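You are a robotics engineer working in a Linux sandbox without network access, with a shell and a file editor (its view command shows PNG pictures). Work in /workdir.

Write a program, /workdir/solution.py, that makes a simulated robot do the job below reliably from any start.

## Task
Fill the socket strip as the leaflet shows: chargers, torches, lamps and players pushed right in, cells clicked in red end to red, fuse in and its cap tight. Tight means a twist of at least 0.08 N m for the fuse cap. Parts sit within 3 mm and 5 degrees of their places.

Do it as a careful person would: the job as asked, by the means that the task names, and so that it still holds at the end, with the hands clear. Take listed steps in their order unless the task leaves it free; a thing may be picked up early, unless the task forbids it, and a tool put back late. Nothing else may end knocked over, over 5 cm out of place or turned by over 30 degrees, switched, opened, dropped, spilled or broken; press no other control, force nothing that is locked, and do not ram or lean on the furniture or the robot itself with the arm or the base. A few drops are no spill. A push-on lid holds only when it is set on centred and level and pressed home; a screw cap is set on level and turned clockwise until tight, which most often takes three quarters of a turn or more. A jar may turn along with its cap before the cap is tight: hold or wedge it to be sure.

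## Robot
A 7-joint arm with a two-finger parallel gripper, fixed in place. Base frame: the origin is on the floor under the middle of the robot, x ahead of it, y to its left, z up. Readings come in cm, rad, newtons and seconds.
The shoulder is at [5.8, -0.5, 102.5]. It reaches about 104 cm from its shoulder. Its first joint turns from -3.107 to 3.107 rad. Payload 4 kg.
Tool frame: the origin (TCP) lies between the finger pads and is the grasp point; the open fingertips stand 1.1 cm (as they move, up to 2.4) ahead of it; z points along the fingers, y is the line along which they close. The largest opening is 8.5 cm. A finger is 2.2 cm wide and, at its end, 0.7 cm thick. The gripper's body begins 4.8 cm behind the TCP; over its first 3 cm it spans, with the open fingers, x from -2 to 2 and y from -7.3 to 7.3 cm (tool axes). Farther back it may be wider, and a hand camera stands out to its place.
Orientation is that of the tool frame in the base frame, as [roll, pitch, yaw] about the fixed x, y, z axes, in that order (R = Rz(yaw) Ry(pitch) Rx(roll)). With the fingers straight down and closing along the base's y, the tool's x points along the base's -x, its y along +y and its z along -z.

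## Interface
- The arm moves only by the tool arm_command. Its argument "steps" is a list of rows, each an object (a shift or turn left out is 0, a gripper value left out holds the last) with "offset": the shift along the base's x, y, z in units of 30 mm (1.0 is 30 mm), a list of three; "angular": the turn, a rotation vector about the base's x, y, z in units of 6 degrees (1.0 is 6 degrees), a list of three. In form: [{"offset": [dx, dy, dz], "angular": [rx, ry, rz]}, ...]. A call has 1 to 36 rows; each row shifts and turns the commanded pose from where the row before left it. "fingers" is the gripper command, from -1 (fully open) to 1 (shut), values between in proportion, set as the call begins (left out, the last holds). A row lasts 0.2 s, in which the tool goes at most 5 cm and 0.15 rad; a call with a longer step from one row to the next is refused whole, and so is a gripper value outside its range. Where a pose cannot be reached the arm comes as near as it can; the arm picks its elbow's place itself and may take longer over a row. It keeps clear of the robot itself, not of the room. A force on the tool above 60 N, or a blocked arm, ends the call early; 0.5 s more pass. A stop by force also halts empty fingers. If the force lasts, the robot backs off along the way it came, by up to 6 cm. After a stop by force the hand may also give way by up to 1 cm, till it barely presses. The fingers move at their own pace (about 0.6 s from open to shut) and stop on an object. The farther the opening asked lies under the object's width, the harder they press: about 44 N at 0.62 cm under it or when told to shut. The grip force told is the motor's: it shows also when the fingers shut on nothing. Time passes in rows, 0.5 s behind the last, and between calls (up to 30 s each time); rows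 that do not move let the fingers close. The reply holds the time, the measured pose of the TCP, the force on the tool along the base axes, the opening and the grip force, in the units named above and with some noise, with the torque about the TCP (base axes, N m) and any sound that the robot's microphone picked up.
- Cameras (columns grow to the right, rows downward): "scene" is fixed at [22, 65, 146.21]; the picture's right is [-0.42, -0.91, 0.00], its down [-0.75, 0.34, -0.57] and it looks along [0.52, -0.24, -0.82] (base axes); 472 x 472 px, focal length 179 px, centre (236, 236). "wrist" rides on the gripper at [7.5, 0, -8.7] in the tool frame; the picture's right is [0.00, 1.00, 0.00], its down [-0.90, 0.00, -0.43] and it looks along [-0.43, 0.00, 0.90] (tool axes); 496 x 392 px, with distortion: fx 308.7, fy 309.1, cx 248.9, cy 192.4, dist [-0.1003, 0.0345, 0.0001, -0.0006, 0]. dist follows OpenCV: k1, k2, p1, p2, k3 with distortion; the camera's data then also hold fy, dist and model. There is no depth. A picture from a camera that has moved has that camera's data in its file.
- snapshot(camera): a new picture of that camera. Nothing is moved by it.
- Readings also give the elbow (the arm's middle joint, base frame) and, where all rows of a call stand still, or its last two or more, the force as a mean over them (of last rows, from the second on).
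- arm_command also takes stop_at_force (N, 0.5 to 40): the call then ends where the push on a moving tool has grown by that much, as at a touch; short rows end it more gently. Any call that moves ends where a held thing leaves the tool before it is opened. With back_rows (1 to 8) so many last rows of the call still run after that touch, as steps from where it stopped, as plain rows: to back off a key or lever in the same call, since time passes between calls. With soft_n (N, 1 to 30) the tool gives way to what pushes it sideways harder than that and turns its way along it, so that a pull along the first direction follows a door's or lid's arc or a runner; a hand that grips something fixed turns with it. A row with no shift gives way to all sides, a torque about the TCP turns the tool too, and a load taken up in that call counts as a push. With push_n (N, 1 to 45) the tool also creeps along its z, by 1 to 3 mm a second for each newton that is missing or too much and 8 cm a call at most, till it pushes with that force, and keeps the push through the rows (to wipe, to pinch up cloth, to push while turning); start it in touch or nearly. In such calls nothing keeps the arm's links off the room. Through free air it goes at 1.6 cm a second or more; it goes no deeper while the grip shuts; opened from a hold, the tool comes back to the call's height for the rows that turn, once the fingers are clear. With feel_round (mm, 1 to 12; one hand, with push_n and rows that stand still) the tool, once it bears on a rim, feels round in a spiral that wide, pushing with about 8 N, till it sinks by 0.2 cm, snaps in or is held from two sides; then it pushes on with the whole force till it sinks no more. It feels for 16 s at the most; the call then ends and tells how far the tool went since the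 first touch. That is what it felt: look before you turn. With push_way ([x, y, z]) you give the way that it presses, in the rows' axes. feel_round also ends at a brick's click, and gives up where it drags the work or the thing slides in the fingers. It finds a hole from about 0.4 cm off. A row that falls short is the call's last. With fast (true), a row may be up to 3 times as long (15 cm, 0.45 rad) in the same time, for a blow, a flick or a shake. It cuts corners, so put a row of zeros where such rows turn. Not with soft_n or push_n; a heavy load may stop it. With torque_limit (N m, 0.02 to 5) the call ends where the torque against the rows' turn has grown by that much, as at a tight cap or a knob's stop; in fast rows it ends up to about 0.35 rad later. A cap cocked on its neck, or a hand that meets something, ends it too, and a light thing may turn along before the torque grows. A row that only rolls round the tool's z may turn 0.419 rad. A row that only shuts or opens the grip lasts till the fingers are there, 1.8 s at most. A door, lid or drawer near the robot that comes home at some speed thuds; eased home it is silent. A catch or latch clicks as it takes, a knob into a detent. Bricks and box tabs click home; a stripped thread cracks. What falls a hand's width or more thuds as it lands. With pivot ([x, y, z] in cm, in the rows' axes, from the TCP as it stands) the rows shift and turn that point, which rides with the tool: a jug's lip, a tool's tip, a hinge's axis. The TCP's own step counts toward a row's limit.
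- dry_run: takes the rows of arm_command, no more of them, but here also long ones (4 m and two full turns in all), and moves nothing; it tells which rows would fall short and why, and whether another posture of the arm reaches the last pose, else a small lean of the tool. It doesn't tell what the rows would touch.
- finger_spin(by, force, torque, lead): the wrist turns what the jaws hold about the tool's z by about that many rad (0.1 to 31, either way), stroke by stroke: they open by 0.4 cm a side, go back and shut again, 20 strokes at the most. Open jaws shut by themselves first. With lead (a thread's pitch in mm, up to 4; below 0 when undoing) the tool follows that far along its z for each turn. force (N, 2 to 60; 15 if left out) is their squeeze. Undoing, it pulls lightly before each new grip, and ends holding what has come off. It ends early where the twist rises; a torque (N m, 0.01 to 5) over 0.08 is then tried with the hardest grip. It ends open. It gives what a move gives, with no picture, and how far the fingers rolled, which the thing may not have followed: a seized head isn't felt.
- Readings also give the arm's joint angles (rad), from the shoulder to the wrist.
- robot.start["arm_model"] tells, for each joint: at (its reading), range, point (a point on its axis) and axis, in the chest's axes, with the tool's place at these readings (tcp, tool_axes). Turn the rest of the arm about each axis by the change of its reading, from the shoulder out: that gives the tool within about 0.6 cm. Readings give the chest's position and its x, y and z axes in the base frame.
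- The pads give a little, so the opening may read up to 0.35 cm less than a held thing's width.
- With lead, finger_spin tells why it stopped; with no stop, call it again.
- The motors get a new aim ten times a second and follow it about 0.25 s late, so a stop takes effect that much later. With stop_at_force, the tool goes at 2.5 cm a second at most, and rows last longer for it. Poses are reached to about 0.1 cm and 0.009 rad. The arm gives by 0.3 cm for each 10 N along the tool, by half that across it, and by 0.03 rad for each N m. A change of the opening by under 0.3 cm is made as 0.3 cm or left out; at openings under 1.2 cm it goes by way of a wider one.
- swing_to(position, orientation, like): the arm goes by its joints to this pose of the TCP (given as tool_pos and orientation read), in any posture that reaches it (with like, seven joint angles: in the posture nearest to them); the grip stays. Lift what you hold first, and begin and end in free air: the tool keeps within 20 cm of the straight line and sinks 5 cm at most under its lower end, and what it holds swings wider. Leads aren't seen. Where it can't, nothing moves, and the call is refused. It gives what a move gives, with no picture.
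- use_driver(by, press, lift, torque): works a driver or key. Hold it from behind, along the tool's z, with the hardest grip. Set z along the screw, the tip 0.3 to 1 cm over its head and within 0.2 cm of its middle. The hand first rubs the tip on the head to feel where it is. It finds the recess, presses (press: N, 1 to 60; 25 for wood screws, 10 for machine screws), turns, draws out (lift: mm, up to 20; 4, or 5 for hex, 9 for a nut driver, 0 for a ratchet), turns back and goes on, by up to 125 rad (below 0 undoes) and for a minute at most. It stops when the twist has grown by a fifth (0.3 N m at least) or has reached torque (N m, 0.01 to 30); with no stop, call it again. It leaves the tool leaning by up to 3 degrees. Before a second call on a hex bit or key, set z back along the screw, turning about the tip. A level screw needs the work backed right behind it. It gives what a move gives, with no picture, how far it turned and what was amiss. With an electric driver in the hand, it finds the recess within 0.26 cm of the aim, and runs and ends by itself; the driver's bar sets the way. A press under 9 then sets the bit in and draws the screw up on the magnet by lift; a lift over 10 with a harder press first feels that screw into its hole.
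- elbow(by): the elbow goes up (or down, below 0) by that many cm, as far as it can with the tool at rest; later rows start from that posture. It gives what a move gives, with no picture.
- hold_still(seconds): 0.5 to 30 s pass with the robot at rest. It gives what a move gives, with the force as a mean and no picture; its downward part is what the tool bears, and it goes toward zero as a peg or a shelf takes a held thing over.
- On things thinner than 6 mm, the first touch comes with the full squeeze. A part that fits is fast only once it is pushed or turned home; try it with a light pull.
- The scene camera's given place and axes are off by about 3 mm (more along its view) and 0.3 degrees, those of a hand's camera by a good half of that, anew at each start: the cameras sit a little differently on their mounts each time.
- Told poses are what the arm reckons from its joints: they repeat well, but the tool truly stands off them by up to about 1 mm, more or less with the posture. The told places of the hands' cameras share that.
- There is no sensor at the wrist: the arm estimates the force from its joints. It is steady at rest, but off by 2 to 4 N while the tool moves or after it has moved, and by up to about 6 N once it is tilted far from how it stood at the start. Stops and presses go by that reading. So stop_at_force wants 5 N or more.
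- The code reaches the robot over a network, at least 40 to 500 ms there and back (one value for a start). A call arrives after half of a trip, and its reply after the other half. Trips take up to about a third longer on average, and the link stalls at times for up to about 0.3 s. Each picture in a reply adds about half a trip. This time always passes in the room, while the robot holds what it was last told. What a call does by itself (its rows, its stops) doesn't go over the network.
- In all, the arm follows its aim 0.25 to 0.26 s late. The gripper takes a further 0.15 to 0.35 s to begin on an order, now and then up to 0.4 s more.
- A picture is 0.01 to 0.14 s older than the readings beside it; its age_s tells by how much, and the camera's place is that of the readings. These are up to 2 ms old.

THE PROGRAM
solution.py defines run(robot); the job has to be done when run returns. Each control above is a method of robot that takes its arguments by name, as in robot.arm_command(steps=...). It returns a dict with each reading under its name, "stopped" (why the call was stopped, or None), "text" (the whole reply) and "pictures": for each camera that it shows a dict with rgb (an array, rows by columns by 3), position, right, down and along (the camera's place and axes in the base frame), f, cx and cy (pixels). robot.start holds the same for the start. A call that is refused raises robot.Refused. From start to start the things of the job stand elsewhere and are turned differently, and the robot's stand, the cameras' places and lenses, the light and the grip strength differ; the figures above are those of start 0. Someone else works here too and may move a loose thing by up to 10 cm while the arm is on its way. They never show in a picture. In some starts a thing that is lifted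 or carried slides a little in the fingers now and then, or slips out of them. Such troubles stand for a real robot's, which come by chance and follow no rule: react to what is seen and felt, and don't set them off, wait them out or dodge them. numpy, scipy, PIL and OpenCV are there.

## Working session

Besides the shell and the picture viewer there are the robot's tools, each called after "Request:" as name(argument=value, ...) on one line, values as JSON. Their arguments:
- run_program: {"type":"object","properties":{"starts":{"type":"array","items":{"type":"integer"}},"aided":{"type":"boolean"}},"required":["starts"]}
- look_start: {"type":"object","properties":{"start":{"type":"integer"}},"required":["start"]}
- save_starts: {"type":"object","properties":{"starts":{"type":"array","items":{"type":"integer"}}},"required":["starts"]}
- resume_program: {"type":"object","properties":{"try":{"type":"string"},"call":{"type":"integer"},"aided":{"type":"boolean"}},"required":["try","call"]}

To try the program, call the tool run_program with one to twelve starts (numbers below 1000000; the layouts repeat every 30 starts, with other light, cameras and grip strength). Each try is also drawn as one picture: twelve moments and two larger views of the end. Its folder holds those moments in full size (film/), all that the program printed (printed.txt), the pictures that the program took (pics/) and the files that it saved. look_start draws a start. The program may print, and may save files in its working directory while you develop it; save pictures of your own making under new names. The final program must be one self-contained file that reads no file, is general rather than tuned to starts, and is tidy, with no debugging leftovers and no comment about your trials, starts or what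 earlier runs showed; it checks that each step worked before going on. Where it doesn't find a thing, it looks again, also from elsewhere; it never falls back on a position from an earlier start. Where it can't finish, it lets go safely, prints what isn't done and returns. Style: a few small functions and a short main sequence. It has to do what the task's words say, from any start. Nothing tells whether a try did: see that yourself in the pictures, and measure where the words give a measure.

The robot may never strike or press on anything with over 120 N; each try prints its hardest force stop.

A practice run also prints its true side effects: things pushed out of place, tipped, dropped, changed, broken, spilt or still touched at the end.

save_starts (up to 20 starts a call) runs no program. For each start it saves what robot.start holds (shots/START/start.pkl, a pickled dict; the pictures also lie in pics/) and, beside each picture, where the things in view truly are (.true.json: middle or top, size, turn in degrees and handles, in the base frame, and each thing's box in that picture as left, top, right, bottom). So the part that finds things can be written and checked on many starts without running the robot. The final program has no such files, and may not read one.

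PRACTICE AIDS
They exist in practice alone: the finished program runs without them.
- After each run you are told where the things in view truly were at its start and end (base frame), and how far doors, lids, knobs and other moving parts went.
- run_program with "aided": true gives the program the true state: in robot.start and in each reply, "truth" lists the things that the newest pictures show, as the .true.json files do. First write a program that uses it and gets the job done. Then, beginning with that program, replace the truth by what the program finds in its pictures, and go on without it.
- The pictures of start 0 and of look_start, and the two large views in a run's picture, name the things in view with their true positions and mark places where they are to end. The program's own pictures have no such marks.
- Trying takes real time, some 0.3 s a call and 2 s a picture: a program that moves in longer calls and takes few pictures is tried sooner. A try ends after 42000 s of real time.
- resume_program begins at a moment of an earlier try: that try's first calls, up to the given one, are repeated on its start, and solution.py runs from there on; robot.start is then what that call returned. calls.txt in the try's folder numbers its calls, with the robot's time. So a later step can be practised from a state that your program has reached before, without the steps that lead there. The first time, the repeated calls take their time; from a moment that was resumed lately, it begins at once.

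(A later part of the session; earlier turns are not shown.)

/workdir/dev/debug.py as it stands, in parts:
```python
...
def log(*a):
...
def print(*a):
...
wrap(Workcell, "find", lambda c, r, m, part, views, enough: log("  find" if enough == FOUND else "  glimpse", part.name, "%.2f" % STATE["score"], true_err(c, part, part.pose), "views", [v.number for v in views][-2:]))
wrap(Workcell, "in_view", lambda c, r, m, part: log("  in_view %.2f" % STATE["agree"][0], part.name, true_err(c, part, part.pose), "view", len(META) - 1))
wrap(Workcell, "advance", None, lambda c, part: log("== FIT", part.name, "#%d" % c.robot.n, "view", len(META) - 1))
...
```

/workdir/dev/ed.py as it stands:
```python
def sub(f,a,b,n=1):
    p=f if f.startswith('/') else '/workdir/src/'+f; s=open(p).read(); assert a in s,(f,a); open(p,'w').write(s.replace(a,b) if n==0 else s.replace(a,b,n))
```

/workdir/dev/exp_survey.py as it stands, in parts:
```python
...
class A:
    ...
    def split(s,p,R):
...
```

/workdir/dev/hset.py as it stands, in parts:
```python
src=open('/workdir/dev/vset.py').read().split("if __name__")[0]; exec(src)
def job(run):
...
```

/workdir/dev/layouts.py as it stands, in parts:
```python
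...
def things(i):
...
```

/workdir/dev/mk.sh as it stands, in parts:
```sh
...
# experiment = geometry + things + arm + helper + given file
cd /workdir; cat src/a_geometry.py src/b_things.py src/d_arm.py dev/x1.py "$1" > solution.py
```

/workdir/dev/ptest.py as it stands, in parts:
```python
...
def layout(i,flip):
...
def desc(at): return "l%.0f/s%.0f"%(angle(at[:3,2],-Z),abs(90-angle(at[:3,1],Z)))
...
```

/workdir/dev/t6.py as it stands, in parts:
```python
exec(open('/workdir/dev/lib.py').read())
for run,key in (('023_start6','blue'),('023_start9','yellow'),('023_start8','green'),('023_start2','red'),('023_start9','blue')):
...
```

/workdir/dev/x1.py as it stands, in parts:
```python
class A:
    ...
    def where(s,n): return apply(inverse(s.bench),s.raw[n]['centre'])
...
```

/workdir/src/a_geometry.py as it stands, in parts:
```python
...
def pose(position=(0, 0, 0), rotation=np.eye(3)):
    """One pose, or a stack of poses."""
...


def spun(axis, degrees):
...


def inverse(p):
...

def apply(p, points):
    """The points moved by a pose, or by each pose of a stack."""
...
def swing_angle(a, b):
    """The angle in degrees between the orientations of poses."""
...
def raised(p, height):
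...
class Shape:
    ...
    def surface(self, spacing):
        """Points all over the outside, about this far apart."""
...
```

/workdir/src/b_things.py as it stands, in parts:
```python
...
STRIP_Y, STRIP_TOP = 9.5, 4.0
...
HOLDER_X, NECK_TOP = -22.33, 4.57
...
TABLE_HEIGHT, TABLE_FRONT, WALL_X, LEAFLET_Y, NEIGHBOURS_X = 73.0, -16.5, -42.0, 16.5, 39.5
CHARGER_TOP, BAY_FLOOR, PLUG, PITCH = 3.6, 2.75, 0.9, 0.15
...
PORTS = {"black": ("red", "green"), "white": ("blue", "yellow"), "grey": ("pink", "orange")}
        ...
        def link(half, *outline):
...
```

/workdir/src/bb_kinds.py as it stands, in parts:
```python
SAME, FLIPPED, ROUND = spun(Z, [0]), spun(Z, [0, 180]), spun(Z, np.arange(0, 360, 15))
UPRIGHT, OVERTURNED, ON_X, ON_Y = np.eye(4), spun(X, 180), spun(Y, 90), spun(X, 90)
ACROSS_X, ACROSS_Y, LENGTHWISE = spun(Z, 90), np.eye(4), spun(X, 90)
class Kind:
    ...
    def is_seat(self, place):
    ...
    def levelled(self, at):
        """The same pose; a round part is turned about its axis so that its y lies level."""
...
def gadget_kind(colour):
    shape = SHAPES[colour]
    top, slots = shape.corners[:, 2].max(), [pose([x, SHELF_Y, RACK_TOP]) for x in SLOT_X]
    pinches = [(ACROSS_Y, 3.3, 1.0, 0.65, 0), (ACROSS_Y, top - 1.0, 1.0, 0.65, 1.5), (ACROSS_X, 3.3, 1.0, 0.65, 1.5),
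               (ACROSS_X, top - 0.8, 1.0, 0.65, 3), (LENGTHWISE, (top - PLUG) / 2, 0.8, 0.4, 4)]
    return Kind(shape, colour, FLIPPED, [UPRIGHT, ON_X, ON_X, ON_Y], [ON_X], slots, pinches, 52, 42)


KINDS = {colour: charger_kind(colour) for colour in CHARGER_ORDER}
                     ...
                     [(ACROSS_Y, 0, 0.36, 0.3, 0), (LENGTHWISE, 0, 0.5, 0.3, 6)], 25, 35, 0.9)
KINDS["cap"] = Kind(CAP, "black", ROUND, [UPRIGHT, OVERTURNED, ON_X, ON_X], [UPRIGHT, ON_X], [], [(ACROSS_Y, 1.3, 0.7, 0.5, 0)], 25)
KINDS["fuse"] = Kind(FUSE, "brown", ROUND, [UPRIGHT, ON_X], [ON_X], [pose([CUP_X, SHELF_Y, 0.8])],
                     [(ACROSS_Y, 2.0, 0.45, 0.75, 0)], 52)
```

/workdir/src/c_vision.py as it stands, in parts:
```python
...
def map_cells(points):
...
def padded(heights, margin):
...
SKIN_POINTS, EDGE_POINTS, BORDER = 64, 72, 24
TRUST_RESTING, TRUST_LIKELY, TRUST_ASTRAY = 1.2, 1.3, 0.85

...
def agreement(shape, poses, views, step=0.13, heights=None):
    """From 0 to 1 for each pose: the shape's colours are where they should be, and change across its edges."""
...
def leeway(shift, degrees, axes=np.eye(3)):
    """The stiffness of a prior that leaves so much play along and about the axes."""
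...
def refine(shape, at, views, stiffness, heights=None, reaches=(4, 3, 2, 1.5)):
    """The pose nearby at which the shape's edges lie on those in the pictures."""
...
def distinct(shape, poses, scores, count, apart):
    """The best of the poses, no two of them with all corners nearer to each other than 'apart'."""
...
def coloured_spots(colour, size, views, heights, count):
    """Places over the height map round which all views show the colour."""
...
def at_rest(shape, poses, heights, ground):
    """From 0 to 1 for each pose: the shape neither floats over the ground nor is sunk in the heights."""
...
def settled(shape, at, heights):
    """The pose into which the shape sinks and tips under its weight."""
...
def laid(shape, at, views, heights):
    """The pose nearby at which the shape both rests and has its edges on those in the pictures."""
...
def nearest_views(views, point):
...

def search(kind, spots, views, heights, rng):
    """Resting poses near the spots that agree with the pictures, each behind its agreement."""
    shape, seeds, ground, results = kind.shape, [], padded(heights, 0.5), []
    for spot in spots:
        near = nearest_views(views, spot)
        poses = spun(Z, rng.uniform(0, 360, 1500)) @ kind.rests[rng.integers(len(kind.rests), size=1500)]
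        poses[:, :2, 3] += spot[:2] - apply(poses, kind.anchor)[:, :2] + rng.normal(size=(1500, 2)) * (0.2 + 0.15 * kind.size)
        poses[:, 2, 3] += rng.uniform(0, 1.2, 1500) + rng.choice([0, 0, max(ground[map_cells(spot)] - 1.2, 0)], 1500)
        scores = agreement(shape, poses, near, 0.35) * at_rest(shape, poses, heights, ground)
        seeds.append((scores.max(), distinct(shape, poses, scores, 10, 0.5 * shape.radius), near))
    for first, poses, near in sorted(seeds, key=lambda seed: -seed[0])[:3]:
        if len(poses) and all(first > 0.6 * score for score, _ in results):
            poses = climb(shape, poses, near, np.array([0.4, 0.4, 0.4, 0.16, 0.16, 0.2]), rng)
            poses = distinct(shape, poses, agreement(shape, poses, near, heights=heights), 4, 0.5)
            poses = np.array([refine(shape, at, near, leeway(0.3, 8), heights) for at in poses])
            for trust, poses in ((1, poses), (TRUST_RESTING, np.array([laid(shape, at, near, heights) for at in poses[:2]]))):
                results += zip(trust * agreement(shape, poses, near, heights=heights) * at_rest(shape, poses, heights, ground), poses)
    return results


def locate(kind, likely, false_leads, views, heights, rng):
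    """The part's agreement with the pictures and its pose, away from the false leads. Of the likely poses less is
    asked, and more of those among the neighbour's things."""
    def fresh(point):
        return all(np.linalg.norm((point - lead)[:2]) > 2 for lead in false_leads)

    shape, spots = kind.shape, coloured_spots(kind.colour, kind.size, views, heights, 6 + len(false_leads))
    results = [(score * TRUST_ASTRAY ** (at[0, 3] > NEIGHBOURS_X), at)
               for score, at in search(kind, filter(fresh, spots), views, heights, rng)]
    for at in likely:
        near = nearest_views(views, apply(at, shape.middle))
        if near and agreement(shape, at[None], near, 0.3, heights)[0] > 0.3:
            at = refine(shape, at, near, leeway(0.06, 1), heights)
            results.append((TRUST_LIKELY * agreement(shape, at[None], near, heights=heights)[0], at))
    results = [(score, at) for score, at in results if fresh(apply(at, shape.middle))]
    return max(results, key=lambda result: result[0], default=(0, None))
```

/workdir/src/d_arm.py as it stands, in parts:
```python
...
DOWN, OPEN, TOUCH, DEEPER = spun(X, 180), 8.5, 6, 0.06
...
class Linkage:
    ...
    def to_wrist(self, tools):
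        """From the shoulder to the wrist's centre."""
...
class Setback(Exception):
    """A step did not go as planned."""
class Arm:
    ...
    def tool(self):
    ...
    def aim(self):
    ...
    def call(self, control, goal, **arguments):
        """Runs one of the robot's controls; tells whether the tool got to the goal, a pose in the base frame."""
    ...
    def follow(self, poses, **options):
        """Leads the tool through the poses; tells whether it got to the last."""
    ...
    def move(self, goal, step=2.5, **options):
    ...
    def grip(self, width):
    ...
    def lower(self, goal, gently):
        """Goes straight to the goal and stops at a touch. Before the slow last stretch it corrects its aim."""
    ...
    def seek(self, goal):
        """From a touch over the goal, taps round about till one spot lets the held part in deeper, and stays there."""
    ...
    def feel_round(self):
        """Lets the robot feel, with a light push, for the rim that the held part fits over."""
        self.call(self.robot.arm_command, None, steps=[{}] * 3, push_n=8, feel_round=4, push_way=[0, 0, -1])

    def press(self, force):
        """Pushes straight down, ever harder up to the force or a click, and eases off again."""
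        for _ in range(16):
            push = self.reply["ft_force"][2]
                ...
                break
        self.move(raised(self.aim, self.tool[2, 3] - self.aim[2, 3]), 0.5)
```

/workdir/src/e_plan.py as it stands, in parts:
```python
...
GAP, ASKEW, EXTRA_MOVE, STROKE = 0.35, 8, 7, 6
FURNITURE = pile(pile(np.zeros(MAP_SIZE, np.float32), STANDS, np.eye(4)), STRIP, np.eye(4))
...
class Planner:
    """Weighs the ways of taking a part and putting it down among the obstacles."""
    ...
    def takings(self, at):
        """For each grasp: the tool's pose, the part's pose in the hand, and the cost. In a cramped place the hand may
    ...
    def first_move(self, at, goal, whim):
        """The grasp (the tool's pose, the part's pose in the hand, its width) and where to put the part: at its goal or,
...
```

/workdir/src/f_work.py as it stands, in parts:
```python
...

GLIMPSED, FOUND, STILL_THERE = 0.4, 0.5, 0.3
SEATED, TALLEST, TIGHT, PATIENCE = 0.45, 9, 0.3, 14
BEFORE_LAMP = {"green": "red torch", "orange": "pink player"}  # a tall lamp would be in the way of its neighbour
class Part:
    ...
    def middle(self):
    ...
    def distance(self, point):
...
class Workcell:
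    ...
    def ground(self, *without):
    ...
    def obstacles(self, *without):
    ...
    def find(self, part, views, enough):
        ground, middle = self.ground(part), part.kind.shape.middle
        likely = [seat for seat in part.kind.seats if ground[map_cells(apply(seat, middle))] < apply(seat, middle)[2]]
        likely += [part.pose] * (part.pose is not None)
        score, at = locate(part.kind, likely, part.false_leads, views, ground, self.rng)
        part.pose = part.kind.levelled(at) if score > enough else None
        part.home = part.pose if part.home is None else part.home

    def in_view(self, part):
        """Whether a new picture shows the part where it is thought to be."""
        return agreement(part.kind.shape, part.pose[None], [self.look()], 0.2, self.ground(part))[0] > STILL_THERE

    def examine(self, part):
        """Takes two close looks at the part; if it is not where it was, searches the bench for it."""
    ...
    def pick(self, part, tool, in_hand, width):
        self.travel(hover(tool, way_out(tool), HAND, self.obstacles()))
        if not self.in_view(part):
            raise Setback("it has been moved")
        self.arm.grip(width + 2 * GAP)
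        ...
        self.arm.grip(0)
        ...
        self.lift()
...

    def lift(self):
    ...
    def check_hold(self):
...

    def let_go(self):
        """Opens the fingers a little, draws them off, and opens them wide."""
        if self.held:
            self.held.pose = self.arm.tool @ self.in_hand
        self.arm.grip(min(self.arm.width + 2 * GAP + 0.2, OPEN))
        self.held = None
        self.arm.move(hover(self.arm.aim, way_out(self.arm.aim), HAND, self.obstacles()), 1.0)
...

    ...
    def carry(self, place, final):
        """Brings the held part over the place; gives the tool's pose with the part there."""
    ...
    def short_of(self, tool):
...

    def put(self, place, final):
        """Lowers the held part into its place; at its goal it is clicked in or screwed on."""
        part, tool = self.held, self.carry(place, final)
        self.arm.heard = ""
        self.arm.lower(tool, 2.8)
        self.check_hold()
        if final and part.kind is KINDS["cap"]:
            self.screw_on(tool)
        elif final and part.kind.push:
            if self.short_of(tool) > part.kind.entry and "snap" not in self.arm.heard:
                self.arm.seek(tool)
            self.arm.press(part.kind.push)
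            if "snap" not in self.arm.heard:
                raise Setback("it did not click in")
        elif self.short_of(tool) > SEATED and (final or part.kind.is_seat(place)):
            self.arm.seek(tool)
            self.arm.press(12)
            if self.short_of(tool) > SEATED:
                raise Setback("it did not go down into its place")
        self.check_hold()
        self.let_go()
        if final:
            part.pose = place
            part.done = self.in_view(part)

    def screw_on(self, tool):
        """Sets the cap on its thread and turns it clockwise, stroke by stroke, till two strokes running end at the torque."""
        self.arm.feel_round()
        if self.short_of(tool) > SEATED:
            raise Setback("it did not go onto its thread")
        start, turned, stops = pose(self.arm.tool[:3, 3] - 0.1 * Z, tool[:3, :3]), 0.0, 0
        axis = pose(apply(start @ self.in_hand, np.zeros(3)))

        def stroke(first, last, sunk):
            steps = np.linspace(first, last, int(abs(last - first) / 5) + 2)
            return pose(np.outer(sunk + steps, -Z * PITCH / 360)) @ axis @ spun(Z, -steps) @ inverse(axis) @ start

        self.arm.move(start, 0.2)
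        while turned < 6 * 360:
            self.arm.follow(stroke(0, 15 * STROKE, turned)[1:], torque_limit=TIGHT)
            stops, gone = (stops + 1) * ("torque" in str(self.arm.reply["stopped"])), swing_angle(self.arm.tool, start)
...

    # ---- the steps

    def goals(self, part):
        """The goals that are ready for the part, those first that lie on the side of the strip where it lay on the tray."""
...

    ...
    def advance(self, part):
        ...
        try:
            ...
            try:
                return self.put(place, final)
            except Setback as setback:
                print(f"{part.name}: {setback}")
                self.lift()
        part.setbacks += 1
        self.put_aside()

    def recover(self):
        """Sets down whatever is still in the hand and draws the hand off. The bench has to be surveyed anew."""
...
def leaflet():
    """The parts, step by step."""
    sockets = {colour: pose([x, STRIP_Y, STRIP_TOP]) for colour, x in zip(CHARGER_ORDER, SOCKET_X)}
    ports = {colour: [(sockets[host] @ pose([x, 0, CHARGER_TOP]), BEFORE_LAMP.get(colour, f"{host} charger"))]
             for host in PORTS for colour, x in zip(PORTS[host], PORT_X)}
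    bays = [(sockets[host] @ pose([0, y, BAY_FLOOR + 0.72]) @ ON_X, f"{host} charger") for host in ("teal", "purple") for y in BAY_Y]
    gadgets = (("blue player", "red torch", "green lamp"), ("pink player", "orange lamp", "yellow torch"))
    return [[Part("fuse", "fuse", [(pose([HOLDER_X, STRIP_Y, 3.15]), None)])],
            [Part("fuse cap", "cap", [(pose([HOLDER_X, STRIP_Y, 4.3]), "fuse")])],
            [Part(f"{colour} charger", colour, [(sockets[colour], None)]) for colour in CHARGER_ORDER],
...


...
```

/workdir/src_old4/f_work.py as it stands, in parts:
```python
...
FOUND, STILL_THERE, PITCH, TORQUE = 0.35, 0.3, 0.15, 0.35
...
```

```bash
cd /workdir && cat > /tmp/e1.py <<'EOF'
import sys; sys.path.insert(0,'/workdir/dev')
from ed import sub
# vision
sub('c_vision.py','''def search(kind, spots, views, heights, rng):
    """Resting poses near the spots that agree with the pictures, each behind its agreement."""
''','''def fitted(shape, poses, views, heights):
    """The poses with their edges brought onto those in the pictures, the first two also at rest; each behind its agreement."""
    free = np.array([refine(shape, at, views, leeway(0.3, 8), heights) for at in poses])
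    poses = np.concatenate([free, [laid(shape, at, views, heights) for at in free[:2]]])
    scores = agreement(shape, poses, views, heights=heights) * at_rest(shape, poses, heights, padded(heights, 0.5))
    return list(zip(scores * np.where(np.arange(len(poses)) < len(free), 1, TRUST_RESTING), poses))


def search(kind, spots, views, heights, rng):
    """Resting poses near the spots that agree with the pictures, each behind its agreement."""
''')
sub('c_vision.py','''            poses = distinct(shape, poses, agreement(shape, poses, near, heights=heights), 4, 0.5)
            poses = np.array([refine(shape, at, near, leeway(0.3, 8), heights) for at in poses])
            for trust, poses in ((1, poses), (TRUST_RESTING, np.array([laid(shape, at, near, heights) for at in poses[:2]]))):
                results += zip(trust * agreement(shape, poses, near, heights=heights) * at_rest(shape, poses, heights, ground), poses)
''','''            results += fitted(shape, distinct(shape, poses, agreement(shape, poses, near, heights=heights), 4, 0.5), near, heights)
''')
sub('c_vision.py','''def locate(kind, likely, false_leads, views, heights, rng):
    """The part's agreement with the pictures and its pose, away from the false leads. Of the likely poses less is
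    asked, and more of those among the neighbour's things."""
    def fresh(point):
        return all(np.linalg.norm((point - lead)[:2]) > 2 for lead in false_leads)

    shape, spots = kind.shape, coloured_spots(kind.colour, kind.size, views, heights, 6 + len(false_leads))
    results = [(score * TRUST_ASTRAY ** (at[0, 3] > NEIGHBOURS_X), at)
               for score, at in search(kind, filter(fresh, spots), views, heights, rng)]
    for at in likely:
''','''def locate(kind, seats, last, false_leads, views, heights, rng):
    """The part's agreement with the pictures and its pose, away from the false leads. Less is asked of a pose in one of
    the seats, and more of one among the neighbour's things; of two that are as good, that near the last one wins."""
    def fresh(point):
        return all(np.linalg.norm((point - lead)[:2]) > 2 for lead in false_leads)

    def unmoved(at):
        return last is not None and np.linalg.norm(apply(at - last, shape.middle)) < 1.5

    shape, spots = kind.shape, coloured_spots(kind.colour, kind.size, views, heights, 6 + len(false_leads))
    results = search(kind, filter(fresh, spots), views, heights, rng)
    if last is not None and (near := nearest_views(views, apply(last, shape.middle))):
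        results += fitted(shape, [last], near, heights)
    results = [(score * TRUST_ASTRAY ** (at[0, 3] > NEIGHBOURS_X), at) for score, at in results]
    for at in seats:
''')
sub('c_vision.py','TRUST_LIKELY * agreement','TRUST_SEATED * agreement')
sub('c_vision.py','TRUST_RESTING, TRUST_LIKELY, TRUST_ASTRAY = 1.2, 1.3, 0.85','TRUST_RESTING, TRUST_SEATED, TRUST_UNMOVED, TRUST_ASTRAY = 1.2, 1.3, 1.15, 0.85')
sub('c_vision.py','key=lambda result: result[0], default=(0, None))','key=lambda result: result[0] * TRUST_UNMOVED ** unmoved(result[1]), default=(0, None))')
sub('f_work.py','''        likely = [seat for seat in part.kind.seats if ground[map_cells(apply(seat, middle))] < apply(seat, middle)[2]]
        likely += [part.pose] * (part.pose is not None)
        score, at = locate(part.kind, likely, part.false_leads, views, ground, self.rng)
''','''        seats = [seat for seat in part.kind.seats if ground[map_cells(apply(seat, middle))] < apply(seat, middle)[2]]
        seats += [at for at, _ in part.goals if at is part.pose]
        score, at = locate(part.kind, seats, part.pose, part.false_leads, views, ground, self.rng)
''')
# kinds
sub('bb_kinds.py','[UPRIGHT, ON_X, ON_X, ON_Y], [ON_X], slots','[UPRIGHT, ON_X, ON_X, ON_Y], [ON_X, ON_Y], slots')
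# arm
sub('d_arm.py','''        """Lets the robot feel, with a light push, for the rim that the held part fits over."""
        self.call(self.robot.arm_command, None, steps=[{}] * 3, push_n=8, feel_round=4, push_way=[0, 0, -1])
''','''        """Lets the robot feel, with a light push, for the hole or the neck that the held part fits; ends at a touch."""
        self.call(self.robot.arm_command, None, steps=[{}] * 3, push_n=8, feel_round=4, push_way=[0, 0, -1])
        self.move(raised(self.aim, -2.5), 0.2, stop_at_force=TOUCH)
''')
sub('d_arm.py','''        self.move(raised(self.aim, self.tool[2, 3] - self.aim[2, 3]), 0.5)
''','''        self.move(pose(self.tool[:3, 3], self.aim[:3, :3]), 0.5)
''')
EOF
python /tmp/e1.py && grep -n "locate\|likely" dev/*.py | cut -c1-200
```

```text
dev/debug.py:54:_locate = locate
dev/debug.py:55:def locate(*a):
dev/debug.py:56:    r = _locate(*a); STATE["score"] = r[0]; return r
dev/t1.py:7:    b,sc=likely_bench(v,rng); e=inverse(true_bench(i))@b
dev/t1.py:12:    b,sc=likely_bench(View(s['pictures']['scene']),rng); e=inverse(true_bench(i))@b
dev/t3.py:5:    b,sc=likely_bench(V[0],rng); V[0].pose=inverse(b)@V[0].told; white=strip_white(V[0])
dev/vset.py:30:    likely=[s for s in k.seats if ground[map_cells(apply(s,mid))]<apply(s,mid)[2]]
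dev/vset.py:31:    t0=time.process_time(); score,at=locate(k,likely+[old.pose]*(old.pose is not None),[],views,ground,np.random.default_rng(0)); dt=time.process_time()-t0
```

```bash
cd /workdir && cat > /tmp/e2.py <<'EOF'
import sys,re; sys.path.insert(0,'/workdir/dev')
from ed import sub
s=open('/workdir/src/f_work.py').read()
a=s.index('    def put(self, place, final):'); b=s.index('    # ---- the steps')
s=s[:a]+'''    def put(self, place, final):
        """Lowers the held part into its place; at its goal it is clicked in or screwed on."""
        kind, tool = self.held.kind, self.carry(place, final)
        self.arm.heard = ""
        self.arm.lower(tool, 2.8)
        self.check_hold()
        if final and kind is KINDS["cap"]:
            self.screw_on(tool)
        elif final and kind.push:
            self.click_in(tool, kind)
        elif final or kind.is_seat(place):
            self.ease_in(tool, kind)
        self.check_hold()
        self.let_go(0.45 if "snap" in self.arm.heard else 0.9)

    def click_in(self, tool, kind):
        if self.short_of(tool) > kind.entry and "snap" not in self.arm.heard:
            self.arm.seek(tool)
        self.arm.press(kind.push)
        if "snap" not in self.arm.heard:
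            raise Setback("it did not click in")

    def ease_in(self, tool, kind):
        """Gets a part that fits loosely so far into its hole that it drops the rest of the way."""
        if self.short_of(tool) > kind.entry and kind is KINDS["fuse"]:
            self.arm.feel_round()
        elif self.short_of(tool) > kind.entry:
            self.arm.seek(tool)
            self.arm.press(12)
        if self.short_of(tool) > kind.entry:
            raise Setback("it did not go down into its place")

    def screw_on(self, tool):
        """Sets the cap on its thread and turns it clockwise, stroke by stroke, till three strokes running end at the
        torque. The open hand comes back from beyond a stroke's start, so that the wrist's friction is not taken for a twist."""
        self.arm.feel_round()
        if self.short_of(tool) > self.held.kind.entry:
            raise Setback("it did not go onto its thread")
        start, turned, stops = pose(self.arm.tool[:3, 3] - 0.05 * Z, tool[:3, :3]), 0.0, 0
        axis = pose(apply(start @ self.in_hand, np.zeros(3)))

        def stroke(first, last):
            steps = np.linspace(first, last, int(abs(last - first) / 5) + 2)[1:]
            return pose(np.outer(turned + steps, -Z * PITCH / 360)) @ axis @ spun(Z, -steps) @ inverse(axis) @ start

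        self.arm.move(start, 0.2)
        while turned < 6 * 360:
            self.arm.follow(stroke(0, 15 * STROKE), torque_limit=TIGHT)
            stops, gone = (stops + 1) * ("torque" in str(self.arm.reply["stopped"])), swing_angle(self.arm.tool, start)
            if stops > 2 and turned < 180:
                self.arm.follow(stroke(gone, -min(turned, 45)))
                raise Setback("it jammed on its thread")
            if stops > 2 and gone < 25:
                return
            turned += gone
            self.arm.grip(self.held_width + 2 * GAP)
            self.arm.follow(np.concatenate([stroke(gone, -8), stroke(-8, 0)]))
            self.arm.grip(0)
            self.check_hold()
        raise Setback("it does not get tight")

    def confirm(self, part, goal):
        """Checks that the part sits at its goal now that the hand is off it; looks closer if that is not plain."""
        part.pose = goal
        if not self.in_view(part, PLAIN):
            self.examine(part)
        if part.distance(apply(goal, part.kind.shape.middle)) > IN_PLACE:
            raise Setback("it does not sit in its place")
        part.pose, part.done = goal, True

'''+s[b:]
open('/workdir/src/f_work.py','w').write(s)
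sub('f_work.py','''    def let_go(self):
        """Opens the fingers a little, draws them off, and opens them wide."""
        if self.held:
            self.held.pose = self.arm.tool @ self.in_hand
        self.arm.grip(min(self.arm.width + 2 * GAP + 0.2, OPEN))
''','''    def let_go(self, play):
        """Opens the fingers by so much, draws them off, and opens them wide."""
        if self.held:
            self.held.pose = self.arm.tool @ self.in_hand
        self.arm.grip(self.arm.width + play)
''')
sub('f_work.py','''            self.let_go()
        self.unknown''','''            self.let_go(0.9)
        self.unknown''')
sub('f_work.py','''            try:
                return self.put(place, final)
            except Setback as setback:
                print(f"{part.name}: {setback}")
                self.lift()
''','''            try:
                self.put(place, final)
            except Setback as setback:
                print(f"{part.name}: {setback}")
                self.lift()
            else:
                return self.confirm(part, place) if final else None
''')
sub('f_work.py','def in_view(self, part):','def in_view(self, part, enough):')
sub('f_work.py','self.ground(part))[0] > STILL_THERE','self.ground(part))[0] > enough')
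sub('f_work.py','if not self.in_view(part):','if not self.in_view(part, STILL_THERE):')
sub('f_work.py','''GLIMPSED, FOUND, STILL_THERE = 0.4, 0.5, 0.3
SEATED, TALLEST, TIGHT, PATIENCE = 0.45, 9, 0.3, 14''','''STILL_THERE, GLIMPSED, FOUND, PLAIN = 0.3, 0.4, 0.5, 0.55  # how well pictures have to agree
IN_PLACE, TALLEST, TIGHT, PATIENCE = 0.35, 9, 0.28, 14''')
sub('f_work.py','pose([HOLDER_X, STRIP_Y, 4.3])','pose([HOLDER_X, STRIP_Y, 4.0])')
sub('f_work.py','sockets = {colour: pose([x, STRIP_Y, STRIP_TOP])','sockets = {colour: pose([x + 0.07 * (colour in PORTS), STRIP_Y, STRIP_TOP])')
sub('f_work.py','pose([0, y, BAY_FLOOR + 0.72])','pose([-0.1, y, BAY_FLOOR + 0.72])')
sub('bb_kinds.py','[(ACROSS_Y, 1.3, 0.7, 0.5, 0)], 25)','[(ACROSS_Y, 1.3, 0.7, 0.5, 0)], 25, entry=0.75)')
sub('bb_kinds.py','[(ACROSS_Y, 2.0, 0.45, 0.75, 0)], 52)','[(ACROSS_Y, 2.0, 0.45, 0.75, 0)], 52, entry=0.8)')
sub('/workdir/dev/debug.py','lambda c, r, m, part: log("  in_view','lambda c, r, m, part, e: log("  in_view')
sub('/workdir/dev/vset.py','likely+[old.pose]*(old.pose is not None),[]','likely,old.pose,[]')
EOF
python /tmp/e2.py && python dev/build.py debug && cat dev/vset.py && cat dev/ptest.py
```

```text
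1664 lines
# offline vision test on the finds of earlier debug runs.  vset.py close|survey NAMEREGEX [runs]
exec(open('/workdir/dev/lib.py').read())
import re
from multiprocessing import Pool
def tr(m,name,mid=None):
    key="rechargeable" if name.startswith("cell") else "fuse cap" if name=="fuse cap" else name.split()[0]
    T=[t for t in m['truth'] or [] if (t['name']=='fuse' if name=='fuse' else t['name'].startswith(key))]
    if not T: return None
    t=min(T,key=lambda t:0 if mid is None else np.linalg.norm(apply(inverse(m['bench']),t['centre'])-mid))
    c=apply(inverse(m['bench']),t['centre']); return c,t['tilt'],t['yaw']
def cases(run):
    out=[]; survey=False; last=None
    for l in open(f'/workdir/runs/{run}/log.txt'):
        g=re.search(r'  find (.*?) (\d\.\d\d) .*views \[(\d+), (\d+)\]',l)
        if '== SURVEY' in l: survey=True; last=None
        if g:
            b=int(g[4])
            if survey and last is not None and b!=last: survey=False
            last=b; out.append((run,g[1],list(range(b-7,b+1)) if survey else [b-1,b]))
        elif '== FIT' in l: survey=False
    return out
MS={}
@lru_cache(maxsize=20)
def V(run,n): return view_of(run,n,MS[run])
def setup(case):
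    run,name,ns=case; M=MS.setdefault(run,None) or MS.__setitem__(run,meta(run)) or MS[run]
    P=parts_of(M[min(ns[-1]+1,len(M)-1)]); old=parts_of(M[ns[-1]])[name]; g=ground_of(P,name); return M[ns[-1]],P[name],old,g,[V(run,n) for n in ns]
def one(case):
    m,part,old,ground,views=setup(case); k=part.kind; mid=k.shape.middle
    likely=[s for s in k.seats if ground[map_cells(apply(s,mid))]<apply(s,mid)[2]]
    t0=time.process_time(); score,at=locate(k,likely,old.pose,[],views,ground,np.random.default_rng(0)); dt=time.process_time()-t0
    t=tr(m,case[1],None if at is None else apply(at,mid))
    if t is None: return None
    if at is None: return case,0,np.full(3,99.),0,t,dt,at
    e=apply(at,mid)-t[0]
    return case,score,e,angle(at[:3,2],Z),t,dt,at
def select(mode,pat,runs):
    C=[c for r in runs for c in cases(r) if re.search(pat,c[1]) and (len(c[2])==2)==(mode=='close')]; out=[]; seen={}
    for c in C:
        MS.setdefault(c[0],None) or MS.__setitem__(c[0],meta(c[0])); t=tr(MS[c[0]][c[2][-1]],c[1])
        key=(c[0],c[1],None if t is None else tuple(t[0].round())); seen[key]=seen.get(key,0)+1
        if seen[key]<=2: out.append(c)
    return out
RUNS=['019_start2','019_start3','019_start6','019_start8']
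if __name__=='__main__':
    mode,pat=sys.argv[1:3]; C=select(mode,pat,sys.argv[3:] or RUNS); lim=(.22,4) if mode=='close' else (.6,15)
    with Pool(2) as p: R=[r for r in p.map(one,C,chunksize=8) if r]
    pickle.dump(R,open('/tmp/vset.pkl','wb')); bad=0
    for c,s,e,tilt,t,dt,at in R:
        if abs(e).max()>lim[0] or (abs(tilt-t[1])>lim[1] and 'cell' not in c[1] and not(c[1]=='fuse' and tilt>170)) or s<.42:
            bad+=1; print(c[0][4:],c[1],c[2][-1],'%.2f'%s,'err',e,'tilt %.0f/%d'%(tilt,t[1]),'at',t[0].round(1))
    E=np.array([r[2] for r in R]); print(len(R),'cases',bad,'listed; median abs err',np.median(abs(E),0),'score %.2f'%np.median([r[1] for r in R]),'cpu %.1f'%np.mean([r[5] for r in R]))
exec(open('/workdir/dev/layouts.py').read().split("if __name__")[0])
from multiprocessing import Pool
def layout(i,flip):
    B,T=things(i); steps=leaflet(); c=Workcell(Fake(i),[p for s in steps for p in s]); c.arm.bench=B; c.unknown_height=0
    T.setdefault('fuse cap',(np.array([28.0,-8.5,1.85]),0,0))
    for p in c.parts:
        k=p.kind; mid=k.shape.middle
        if p.name=='fuse': p.pose=k.seats[0]; continue
        if p.name.startswith('cell'): p.pose=k.levelled(k.seats[2*int(p.name[-1])-2+flip]); p.home=p.pose; continue
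        ce,t,y=next(v for n,v in T.items() if n.startswith('fuse cap' if p.name=='fuse cap' else p.name.split()[0]))
        if 'torch' in p.name and t>45: R=spun(Z,y+180*(1-flip))@spun(Y,t)
        elif t>45: R=spun(Z,y)@spun(X,t*(1-2*flip))
        else: R=spun(Z,y)@spun(X,t*(1-2*flip))
        p.pose=k.levelled(pose(ce)@R@pose(-mid))
    return c,steps
def desc(at): return "l%.0f/s%.0f"%(angle(at[:3,2],-Z),abs(90-angle(at[:3,1],Z)))
def sim(a):
    i,flip,pat=a; c,steps=layout(i,flip); out=[]
    for step in steps:
        for p in sorted(step,key=lambda p:p.toppled()+2*('lamp' in p.name)):
            goal=c.goals(p)[0]; s=''; top=p.toppled() and 'cell' not in p.name
            if re.search(pat,p.name) and (top or not flip):
                for n in range(5):
                    try: (tool,_,w),place=Planner(c.arm,p.kind,c.obstacles(p)).first_move(p.pose,goal,np.zeros)
                    except Setback as e:
                        s+=' NOWAY'; near=sorted([o for o in c.parts if not o.done and o is not p],key=lambda o:np.linalg.norm(o.middle-p.middle))[:3]
                        for k in (1,2,3):
                            try: Planner(c.arm,p.kind,c.obstacles(p,*near[:k])).first_move(p.pose,goal,np.zeros); s+='(ok without %s)'%[o.name for o in near[:k]]; break
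                            except Setback: pass
                        break
                    s+=' %s w%.1f>'%(desc(tool),w)
                    if np.allclose(place,goal): s+='G'; break
                    s+='seat' if p.kind.is_seat(place) else 'tab(%.0f,%.0f)'%tuple(place[:2,3]); p.pose=p.kind.levelled(place)
                if top or s.count('>')>1 or 'NO' in s: out.append(p.name.split()[0 if p.name!='fuse cap' else 1]+':'+s)
            p.pose,p.done=goal,True
    return '%d%s '%(i,'ab'[flip])+' | '.join(out)
import re
if __name__=='__main__':
    ids=eval(sys.argv[2]) if len(sys.argv)>2 else range(30)
    with Pool(2) as pl:
        for r in pl.imap(sim,[(i,f,sys.argv[1]) for i in ids for f in eval(sys.argv[3] if len(sys.argv)>3 else '(0,1)')]): print(r,flush=True)
```

```bash
cd /workdir && python - <<'EOF'
import sys; sys.path.insert(0,'/workdir/dev')
from ed import sub
sub('f_work.py','torque_limit=TIGHT)','torque_limit=TIGHT + 0.04 * stops)')
EOF
cat > dev/mc.py <<'EOF'
# Monte-Carlo: can the planner get a part that lies anywhere?  mc.py NAMEREGEX first count
exec(open('/workdir/dev/ptest.py').read().split("if __name__")[0])
def drop(c,p,rng,goal):
    k=p.kind; ground=c.ground(p)
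    for _ in range(200):
        a,b=p.middle[:2],goal[:2,3]; mode=rng.integers(3)
        xy=(a+rng.normal(size=2)*5) if mode==0 else (a+(b-a)*rng.random()+rng.normal(size=2)*3) if mode==1 else b+rng.normal(size=2)*4
        if not(-40<xy[0]<38 and -15.5<xy[1]<16): continue
        at=spun(Z,rng.uniform(0,360))@k.rests[rng.integers(len(k.rests))]; at[:2,3]+=xy-apply(at,k.shape.middle)[:2]
        if 'ON' and k.twins is FLIPPED and at[2,2]>.5 or k is KINDS['fuse'] and at[2,2]>.5 or k.twins is SAME and at[2,2]>.5: continue
        pts=apply(at,k.shape.surface(.2)); at=raised(at,(ground[map_cells(pts)]-pts[:,2]).max())
        for n in range(6):
            new=settled(k.shape,at,ground); d=abs(new-at).max(); at=new
            if d<.02: break
        else: continue
        pts=apply(at,k.shape.surface(.2))
        if (cv2.erode(ground,np.ones((3,3)))[map_cells(pts)]-pts[:,2]).max()>.1: continue
        under=ground[map_cells(pts)]; touch=pts[:,2]-under<.15
        if ((under>FURNITURE[map_cells(pts)]+.1)&touch).any() and rng.random()<.85: continue
        return k.levelled(at)
def trial(a):
    seed,pat=a; rng=np.random.default_rng(seed); i=rng.integers(30); c,steps=layout(i,0)
    names=[p for p in c.parts if re.search(pat,p.name)]; target=names[rng.integers(len(names))]
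    for p in c.parts:
        goal=c.goals(p)[0]
        if p is target: break
        p.pose,p.done=goal,True
    p.pose=at=drop(c,p,rng,goal); s=''
    if at is None: return ''
    for n in range(5):
        try: (tool,_,w),place=Planner(c.arm,p.kind,c.obstacles(p)).first_move(p.pose,goal,np.zeros)
        except Setback as e:
            s+=' NOWAY'; near=sorted([o for o in c.parts if not o.done and o is not p and o.distance(p.middle)<10],key=lambda o:np.linalg.norm(o.middle-p.middle))[:3]
            for k in range(1,len(near)+1):
                try: Planner(c.arm,p.kind,c.obstacles(p,*near[:k])).first_move(p.pose,goal,np.zeros); s+='(ok without %d)'%k; break
                except Setback: pass
            else:
                s+=' STUCK'; far=np.linalg.norm(c.arm.link.to_wrist(c.arm.bench@pose(p.middle+2*Z)@DOWN))
                s+=' far%.0f'%far+(' nograsp' if Planner(c.arm,p.kind,c.obstacles(p)).takings(p.pose)[2].min()==np.inf else ' noonward')
            break
        s+=' %s>'%desc(tool)
        if np.allclose(place,goal): s+='G'; break
        s+='seat' if p.kind.is_seat(place) else 'tab'; p.pose=p.kind.levelled(place)
    return '%d L%d %s at %s axis %s %s'%(seed,i,p.name,apply(at,p.kind.shape.middle).round(1),at[:3,2].round(1),s)
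if __name__=='__main__':
    with Pool(2) as pl: R=[r for r in pl.imap(trial,[(s,sys.argv[1]) for s in range(int(sys.argv[2]),int(sys.argv[2])+int(sys.argv[3]))]) if r]
    for r in R:
        if 'STUCK' in r or not(r.endswith('G') or 'ok without' in r): print(r)
    print(len(R),'trials; stuck',sum('STUCK' in r for r in R),'need room',sum('ok without' in r for r in R),'moves',np.bincount([r.count('>') for r in R if r.endswith('G')]))
EOF
time python dev/mc.py "charger" 0 60; time python dev/mc.py "torch|lamp|player" 0 80
```

```text
Traceback (most recent call last):
  File "/workdir/dev/mc.py", line 2, in <module>
    exec(open('/workdir/dev/ptest.py').read().split("if __name__")[0])
    ~~~~^^^^^^^^^^^^^^^^^^^^^^^^^^^^^^^^^^^^^^^^^^^^^^^^^^^^^^^^^^^^^^
  File "<string>", line 1
    exec(open('/workdir/dev/layouts.py').read().split("
                                                      ^
SyntaxError: unterminated string literal (detected at line 1)

real	0m0.034s
user	0m0.025s
sys	0m0.008s
Traceback (most recent call last):
  File "/workdir/dev/mc.py", line 2, in <module>
    exec(open('/workdir/dev/ptest.py').read().split("if __name__")[0])
    ~~~~^^^^^^^^^^^^^^^^^^^^^^^^^^^^^^^^^^^^^^^^^^^^^^^^^^^^^^^^^^^^^^
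  File "<string>", line 1
    exec(open('/workdir/dev/layouts.py').read().split("
                                                      ^
SyntaxError: unterminated string literal (detected at line 1)

real	0m0.030s
user	0m0.030s
sys	0m0.000s
```

```bash
cd /workdir && sed -i '2s/.split("if __name__")\[0\]/.rsplit("if __name__",1)[0]/' dev/mc.py && time python dev/mc.py "charger" 0 60; time python dev/mc.py "torch|lamp|player" 0 80
```

```text
26 L25 white charger at [ 1.9 15.   2.5] axis [ 0.9 -0.   0.4]  NOWAY STUCK far72 nograsp
31 L16 grey charger at [20.7 15.5  3.1] axis [-0.6  0.7 -0.3]  NOWAY STUCK far77 nograsp
55 L28 grey charger at [18.2 15.3  2.6] axis [ 1. -0.  0.]  NOWAY STUCK far82 nograsp
60 trials; stuck 3 need room 0 moves [ 0  2 24 27  4]
1 L14 pink player at [19.4  4.3  1.3] axis [0.9 0.4 0. ]  NOWAY STUCK far65 nograsp
5 L20 orange lamp at [-21.3 -12.4   0.6] axis [1.  0.3 0. ]  NOWAY STUCK far55 nograsp
9 L12 yellow torch at [-3.7 15.1  0.8] axis [1.  0.  0.1]  NOWAY STUCK far77 nograsp
21 L9 orange lamp at [14.5  4.1  0.6] axis [ 1.  -0.1  0. ]  NOWAY STUCK far62 nograsp
26 L25 green lamp at [-9.1 14.9  0.6] axis [-1.  -0.1  0. ]  NOWAY STUCK far72 nograsp
28 L19 yellow torch at [7.3 4.9 0.8] axis [ 1.  -0.2  0.1]  NOWAY STUCK far68 nograsp
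29 L28 blue player at [-3.8  1.   1.7] axis [1. 0. 0.]  NOWAY STUCK far63 nograsp
37 L4 orange lamp at [-13.9  -4.4   0.8] axis [-0.9  0.3  0.1]  NOWAY STUCK far46 nograsp
49 L1 green lamp at [-8.8 14.6  0.6] axis [0.9 0.3 0. ]  NOWAY STUCK far71 nograsp
57 L1 orange lamp at [27.1 14.8  0.6] axis [-0.8  0.6  0. ]  NOWAY STUCK far80 nograsp
76 L16 orange lamp at [20.7  9.   8.2] axis [ 0.1  1.  -0. ]  NOWAY STUCK far72 nograsp
80 trials; stuck 11 need room 0 moves [ 0 18 41 10]
real	0m47.822s
user	1m32.172s
sys	0m0.622s

real	1m1.946s
user	2m0.564s
sys	0m0.915s
```

```bash
cd /workdir && for r in 017_start1 019_start2 019_start3 019_start6 019_start8 023_start2 023_start6 023_start8 023_start9; do echo "== $r: picks $(grep -c ' plan ' runs/$r/log.txt)"; grep "PRINT" runs/$r/log.txt | cut -c12-90 | sort | uniq -c | sort -rn | head -12; done
```

```text
== 017_start1: picks 35
     32 cell: there is no way to take it
      6 green lamp: there is no free way
      6 fuse cap: it has been moved
      5 pink player: there is no free way
      2 yellow torch: the arm was stopped on its way (the held thing left the tool; the
      1 yellow torch: there is no free way
      1 teal charger: it slipped out of the fingers
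      1 pink player: there is no way to take it
      1 pink player: it did not click in
      1 green lamp: the fingers closed to 0.0 cm, not 1.2 cm
      1 green lamp: the arm was stopped on its way (the arm was blocked (hand on someth
      1 fuse cap: it was not found
== 019_start2: picks 35
     23 fuse cap: it did not go onto its thread
     17 blue player: it did not click in
      6 red torch: there is no way to take it
      4 red torch: it did not click in
      3 yellow torch: it cannot be put there as it is held
      2 yellow torch: there is no way to take it
      2 yellow torch: the arm was stopped on its way (stopped in row 3: the arm was blo
      1 yellow torch: the fingers met something on their way down
      1 yellow torch: the arm was stopped on its way (stopped in row 22: the arm was bl
      1 yellow torch: it slipped out of the fingers
      1 yellow torch: it did not click in
      1 red torch: the fingers closed to 6.04 cm, not 6.9 cm
== 019_start3: picks 53
     18 green lamp: it did not click in
     11 yellow torch: it did not click in
      6 yellow torch: it cannot be put there as it is held
      5 green lamp: it cannot be put there as it is held
      5 fuse cap: it did not go onto its thread
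      4 yellow torch: the robot refused a move (it found no way there; nothing moved)
      1 yellow torch: the fingers closed to 6.16 cm, not 6.9 cm
      1 yellow torch: it slipped out of the fingers
      1 teal charger: it did not click in
      1 red torch: it did not click in
      1 pink player: the arm was stopped on its way (stopped in row 11: the held thing 
      1 pink player: it slipped out of the fingers
== 019_start6: picks 37
      7 yellow torch: it cannot be put there as it is held
      5 yellow torch: it did not click in
      4 red torch: there is no way to take it
      4 pink player: it did not click in
      3 blue player: it did not click in
      2 yellow torch: the arm was stopped on its way (stopped in row 12: the arm was bl
      2 yellow torch: it slipped out of the fingers
      1 yellow torch: the arm was stopped on its way (stopped in row 14: the arm was bl
      1 yellow torch: it did not go down into its place
      1 red torch: the fingers met something on their way down
      1 red torch: the fingers closed to 6.08 cm, not 6.9 cm
      1 red torch: the fingers closed to 6.04 cm, not 6.9 cm
== 019_start8: picks 22
      7 red torch: there is no way to take it
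      5 yellow torch: it was not found
      3 yellow torch: the fingers met something on their way down
      2 cell 4: it slipped out of the fingers
      1 red torch: the fingers closed to 5.98 cm, not 6.9 cm
      1 pink player: the fingers met something on their way down
      1 orange lamp: it did not click in
      1 fuse cap: the robot refused a move (it found no way there; nothing moved)
      1 fuse cap: it did not go onto its thread
      1 Not done: red torch, yellow torch.
== 023_start2: picks 24
      2 fuse cap: the arm was stopped on its way (stopped in row 7: the arm was blocked
      2 fuse cap: it slipped out of the fingers
      1 yellow torch: the fingers closed to 6.17 cm, not 6.9 cm
      1 fuse: it did not go down into its place
      1 All parts are in.
== 023_start6: picks 32
     13 orange lamp: there is no way to take it
      3 grey charger: it did not go down into its place
      2 cell 4: it did not click in
      1 white charger: the arm was stopped on its way (stopped in row 5: the held thing
      1 white charger: it slipped out of the fingers
      1 orange lamp: the fingers met something on their way down
      1 grey charger: the arm was stopped on its way (stopped in row 8: the held thing 
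      1 grey charger: it slipped out of the fingers
      1 cell 2: the arm was stopped on its way (stopped in row 12: the held thing left 
      1 cell 2: it slipped out of the fingers
      1 Not done: orange lamp.
== 023_start8: picks 19
      1 All parts are in.
== 023_start9: picks 18
      1 All parts are in.
```

```bash
cd /workdir && cat dev/hist.py; cat dev/layouts.py | head -30
```

```text
import pickle,sys,numpy as np
np.set_printoptions(precision=1,suppress=True)
M=pickle.load(open(sys.argv[1]+'/meta.pkl','rb')); B=np.linalg.inv(M[-1]['bench']); last={}
for i,m in enumerate(M):
    for t in m['truth'] or []:
        if sys.argv[2] in t['name']:
            c=(B@[*t['centre'],1])[:3]
            if t['name'] not in last or np.abs(c-last[t['name']]).max()>.15: print('view',i,'call',m['call'],t['name'],c,t['tilt'],t['yaw'],'tool',m['tool'][:3,3])
            last[t['name']]=c
exec(open('/workdir/dev/lib.py').read())
class Fake:
    def __init__(s,i): s.start=pickle.load(open(f'/workdir/shots/{i}/start.pkl','rb'))
def things(i):
    T={}; B=true_bench(i); yaw0=np.degrees(np.arctan2(B[1,0],B[0,0]))
    for f in glob.glob(f'/workdir/shots/{i}/pics/*.true.json'):
        for t in json.load(open(f))['things']:
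            if 'tilt' in t: T[t['name']+(str(np.round(t['centre'])) if 'rechargeable' in t['name'] else '')]=(apply(inverse(B),t['centre']),t['tilt'],(t['yaw']-yaw0+180)%360-180)
    return B,T
if __name__=='__main__':
  for i in range(30):
    B,T=things(i); r=apply(inverse(B),[5.8,0,73.])
    print(i,'robot %.0f,%.0f'%tuple(r[:2]),'n%d'%len(T),' '.join('%s(%.1f,%.1f,%.1f t%d y%.0f)'%(n.split()[0] if 'cap' not in n else 'cap',*c,t,y) for n,(c,t,y) in T.items() if t>3 and 'rechargeable' not in n))
```

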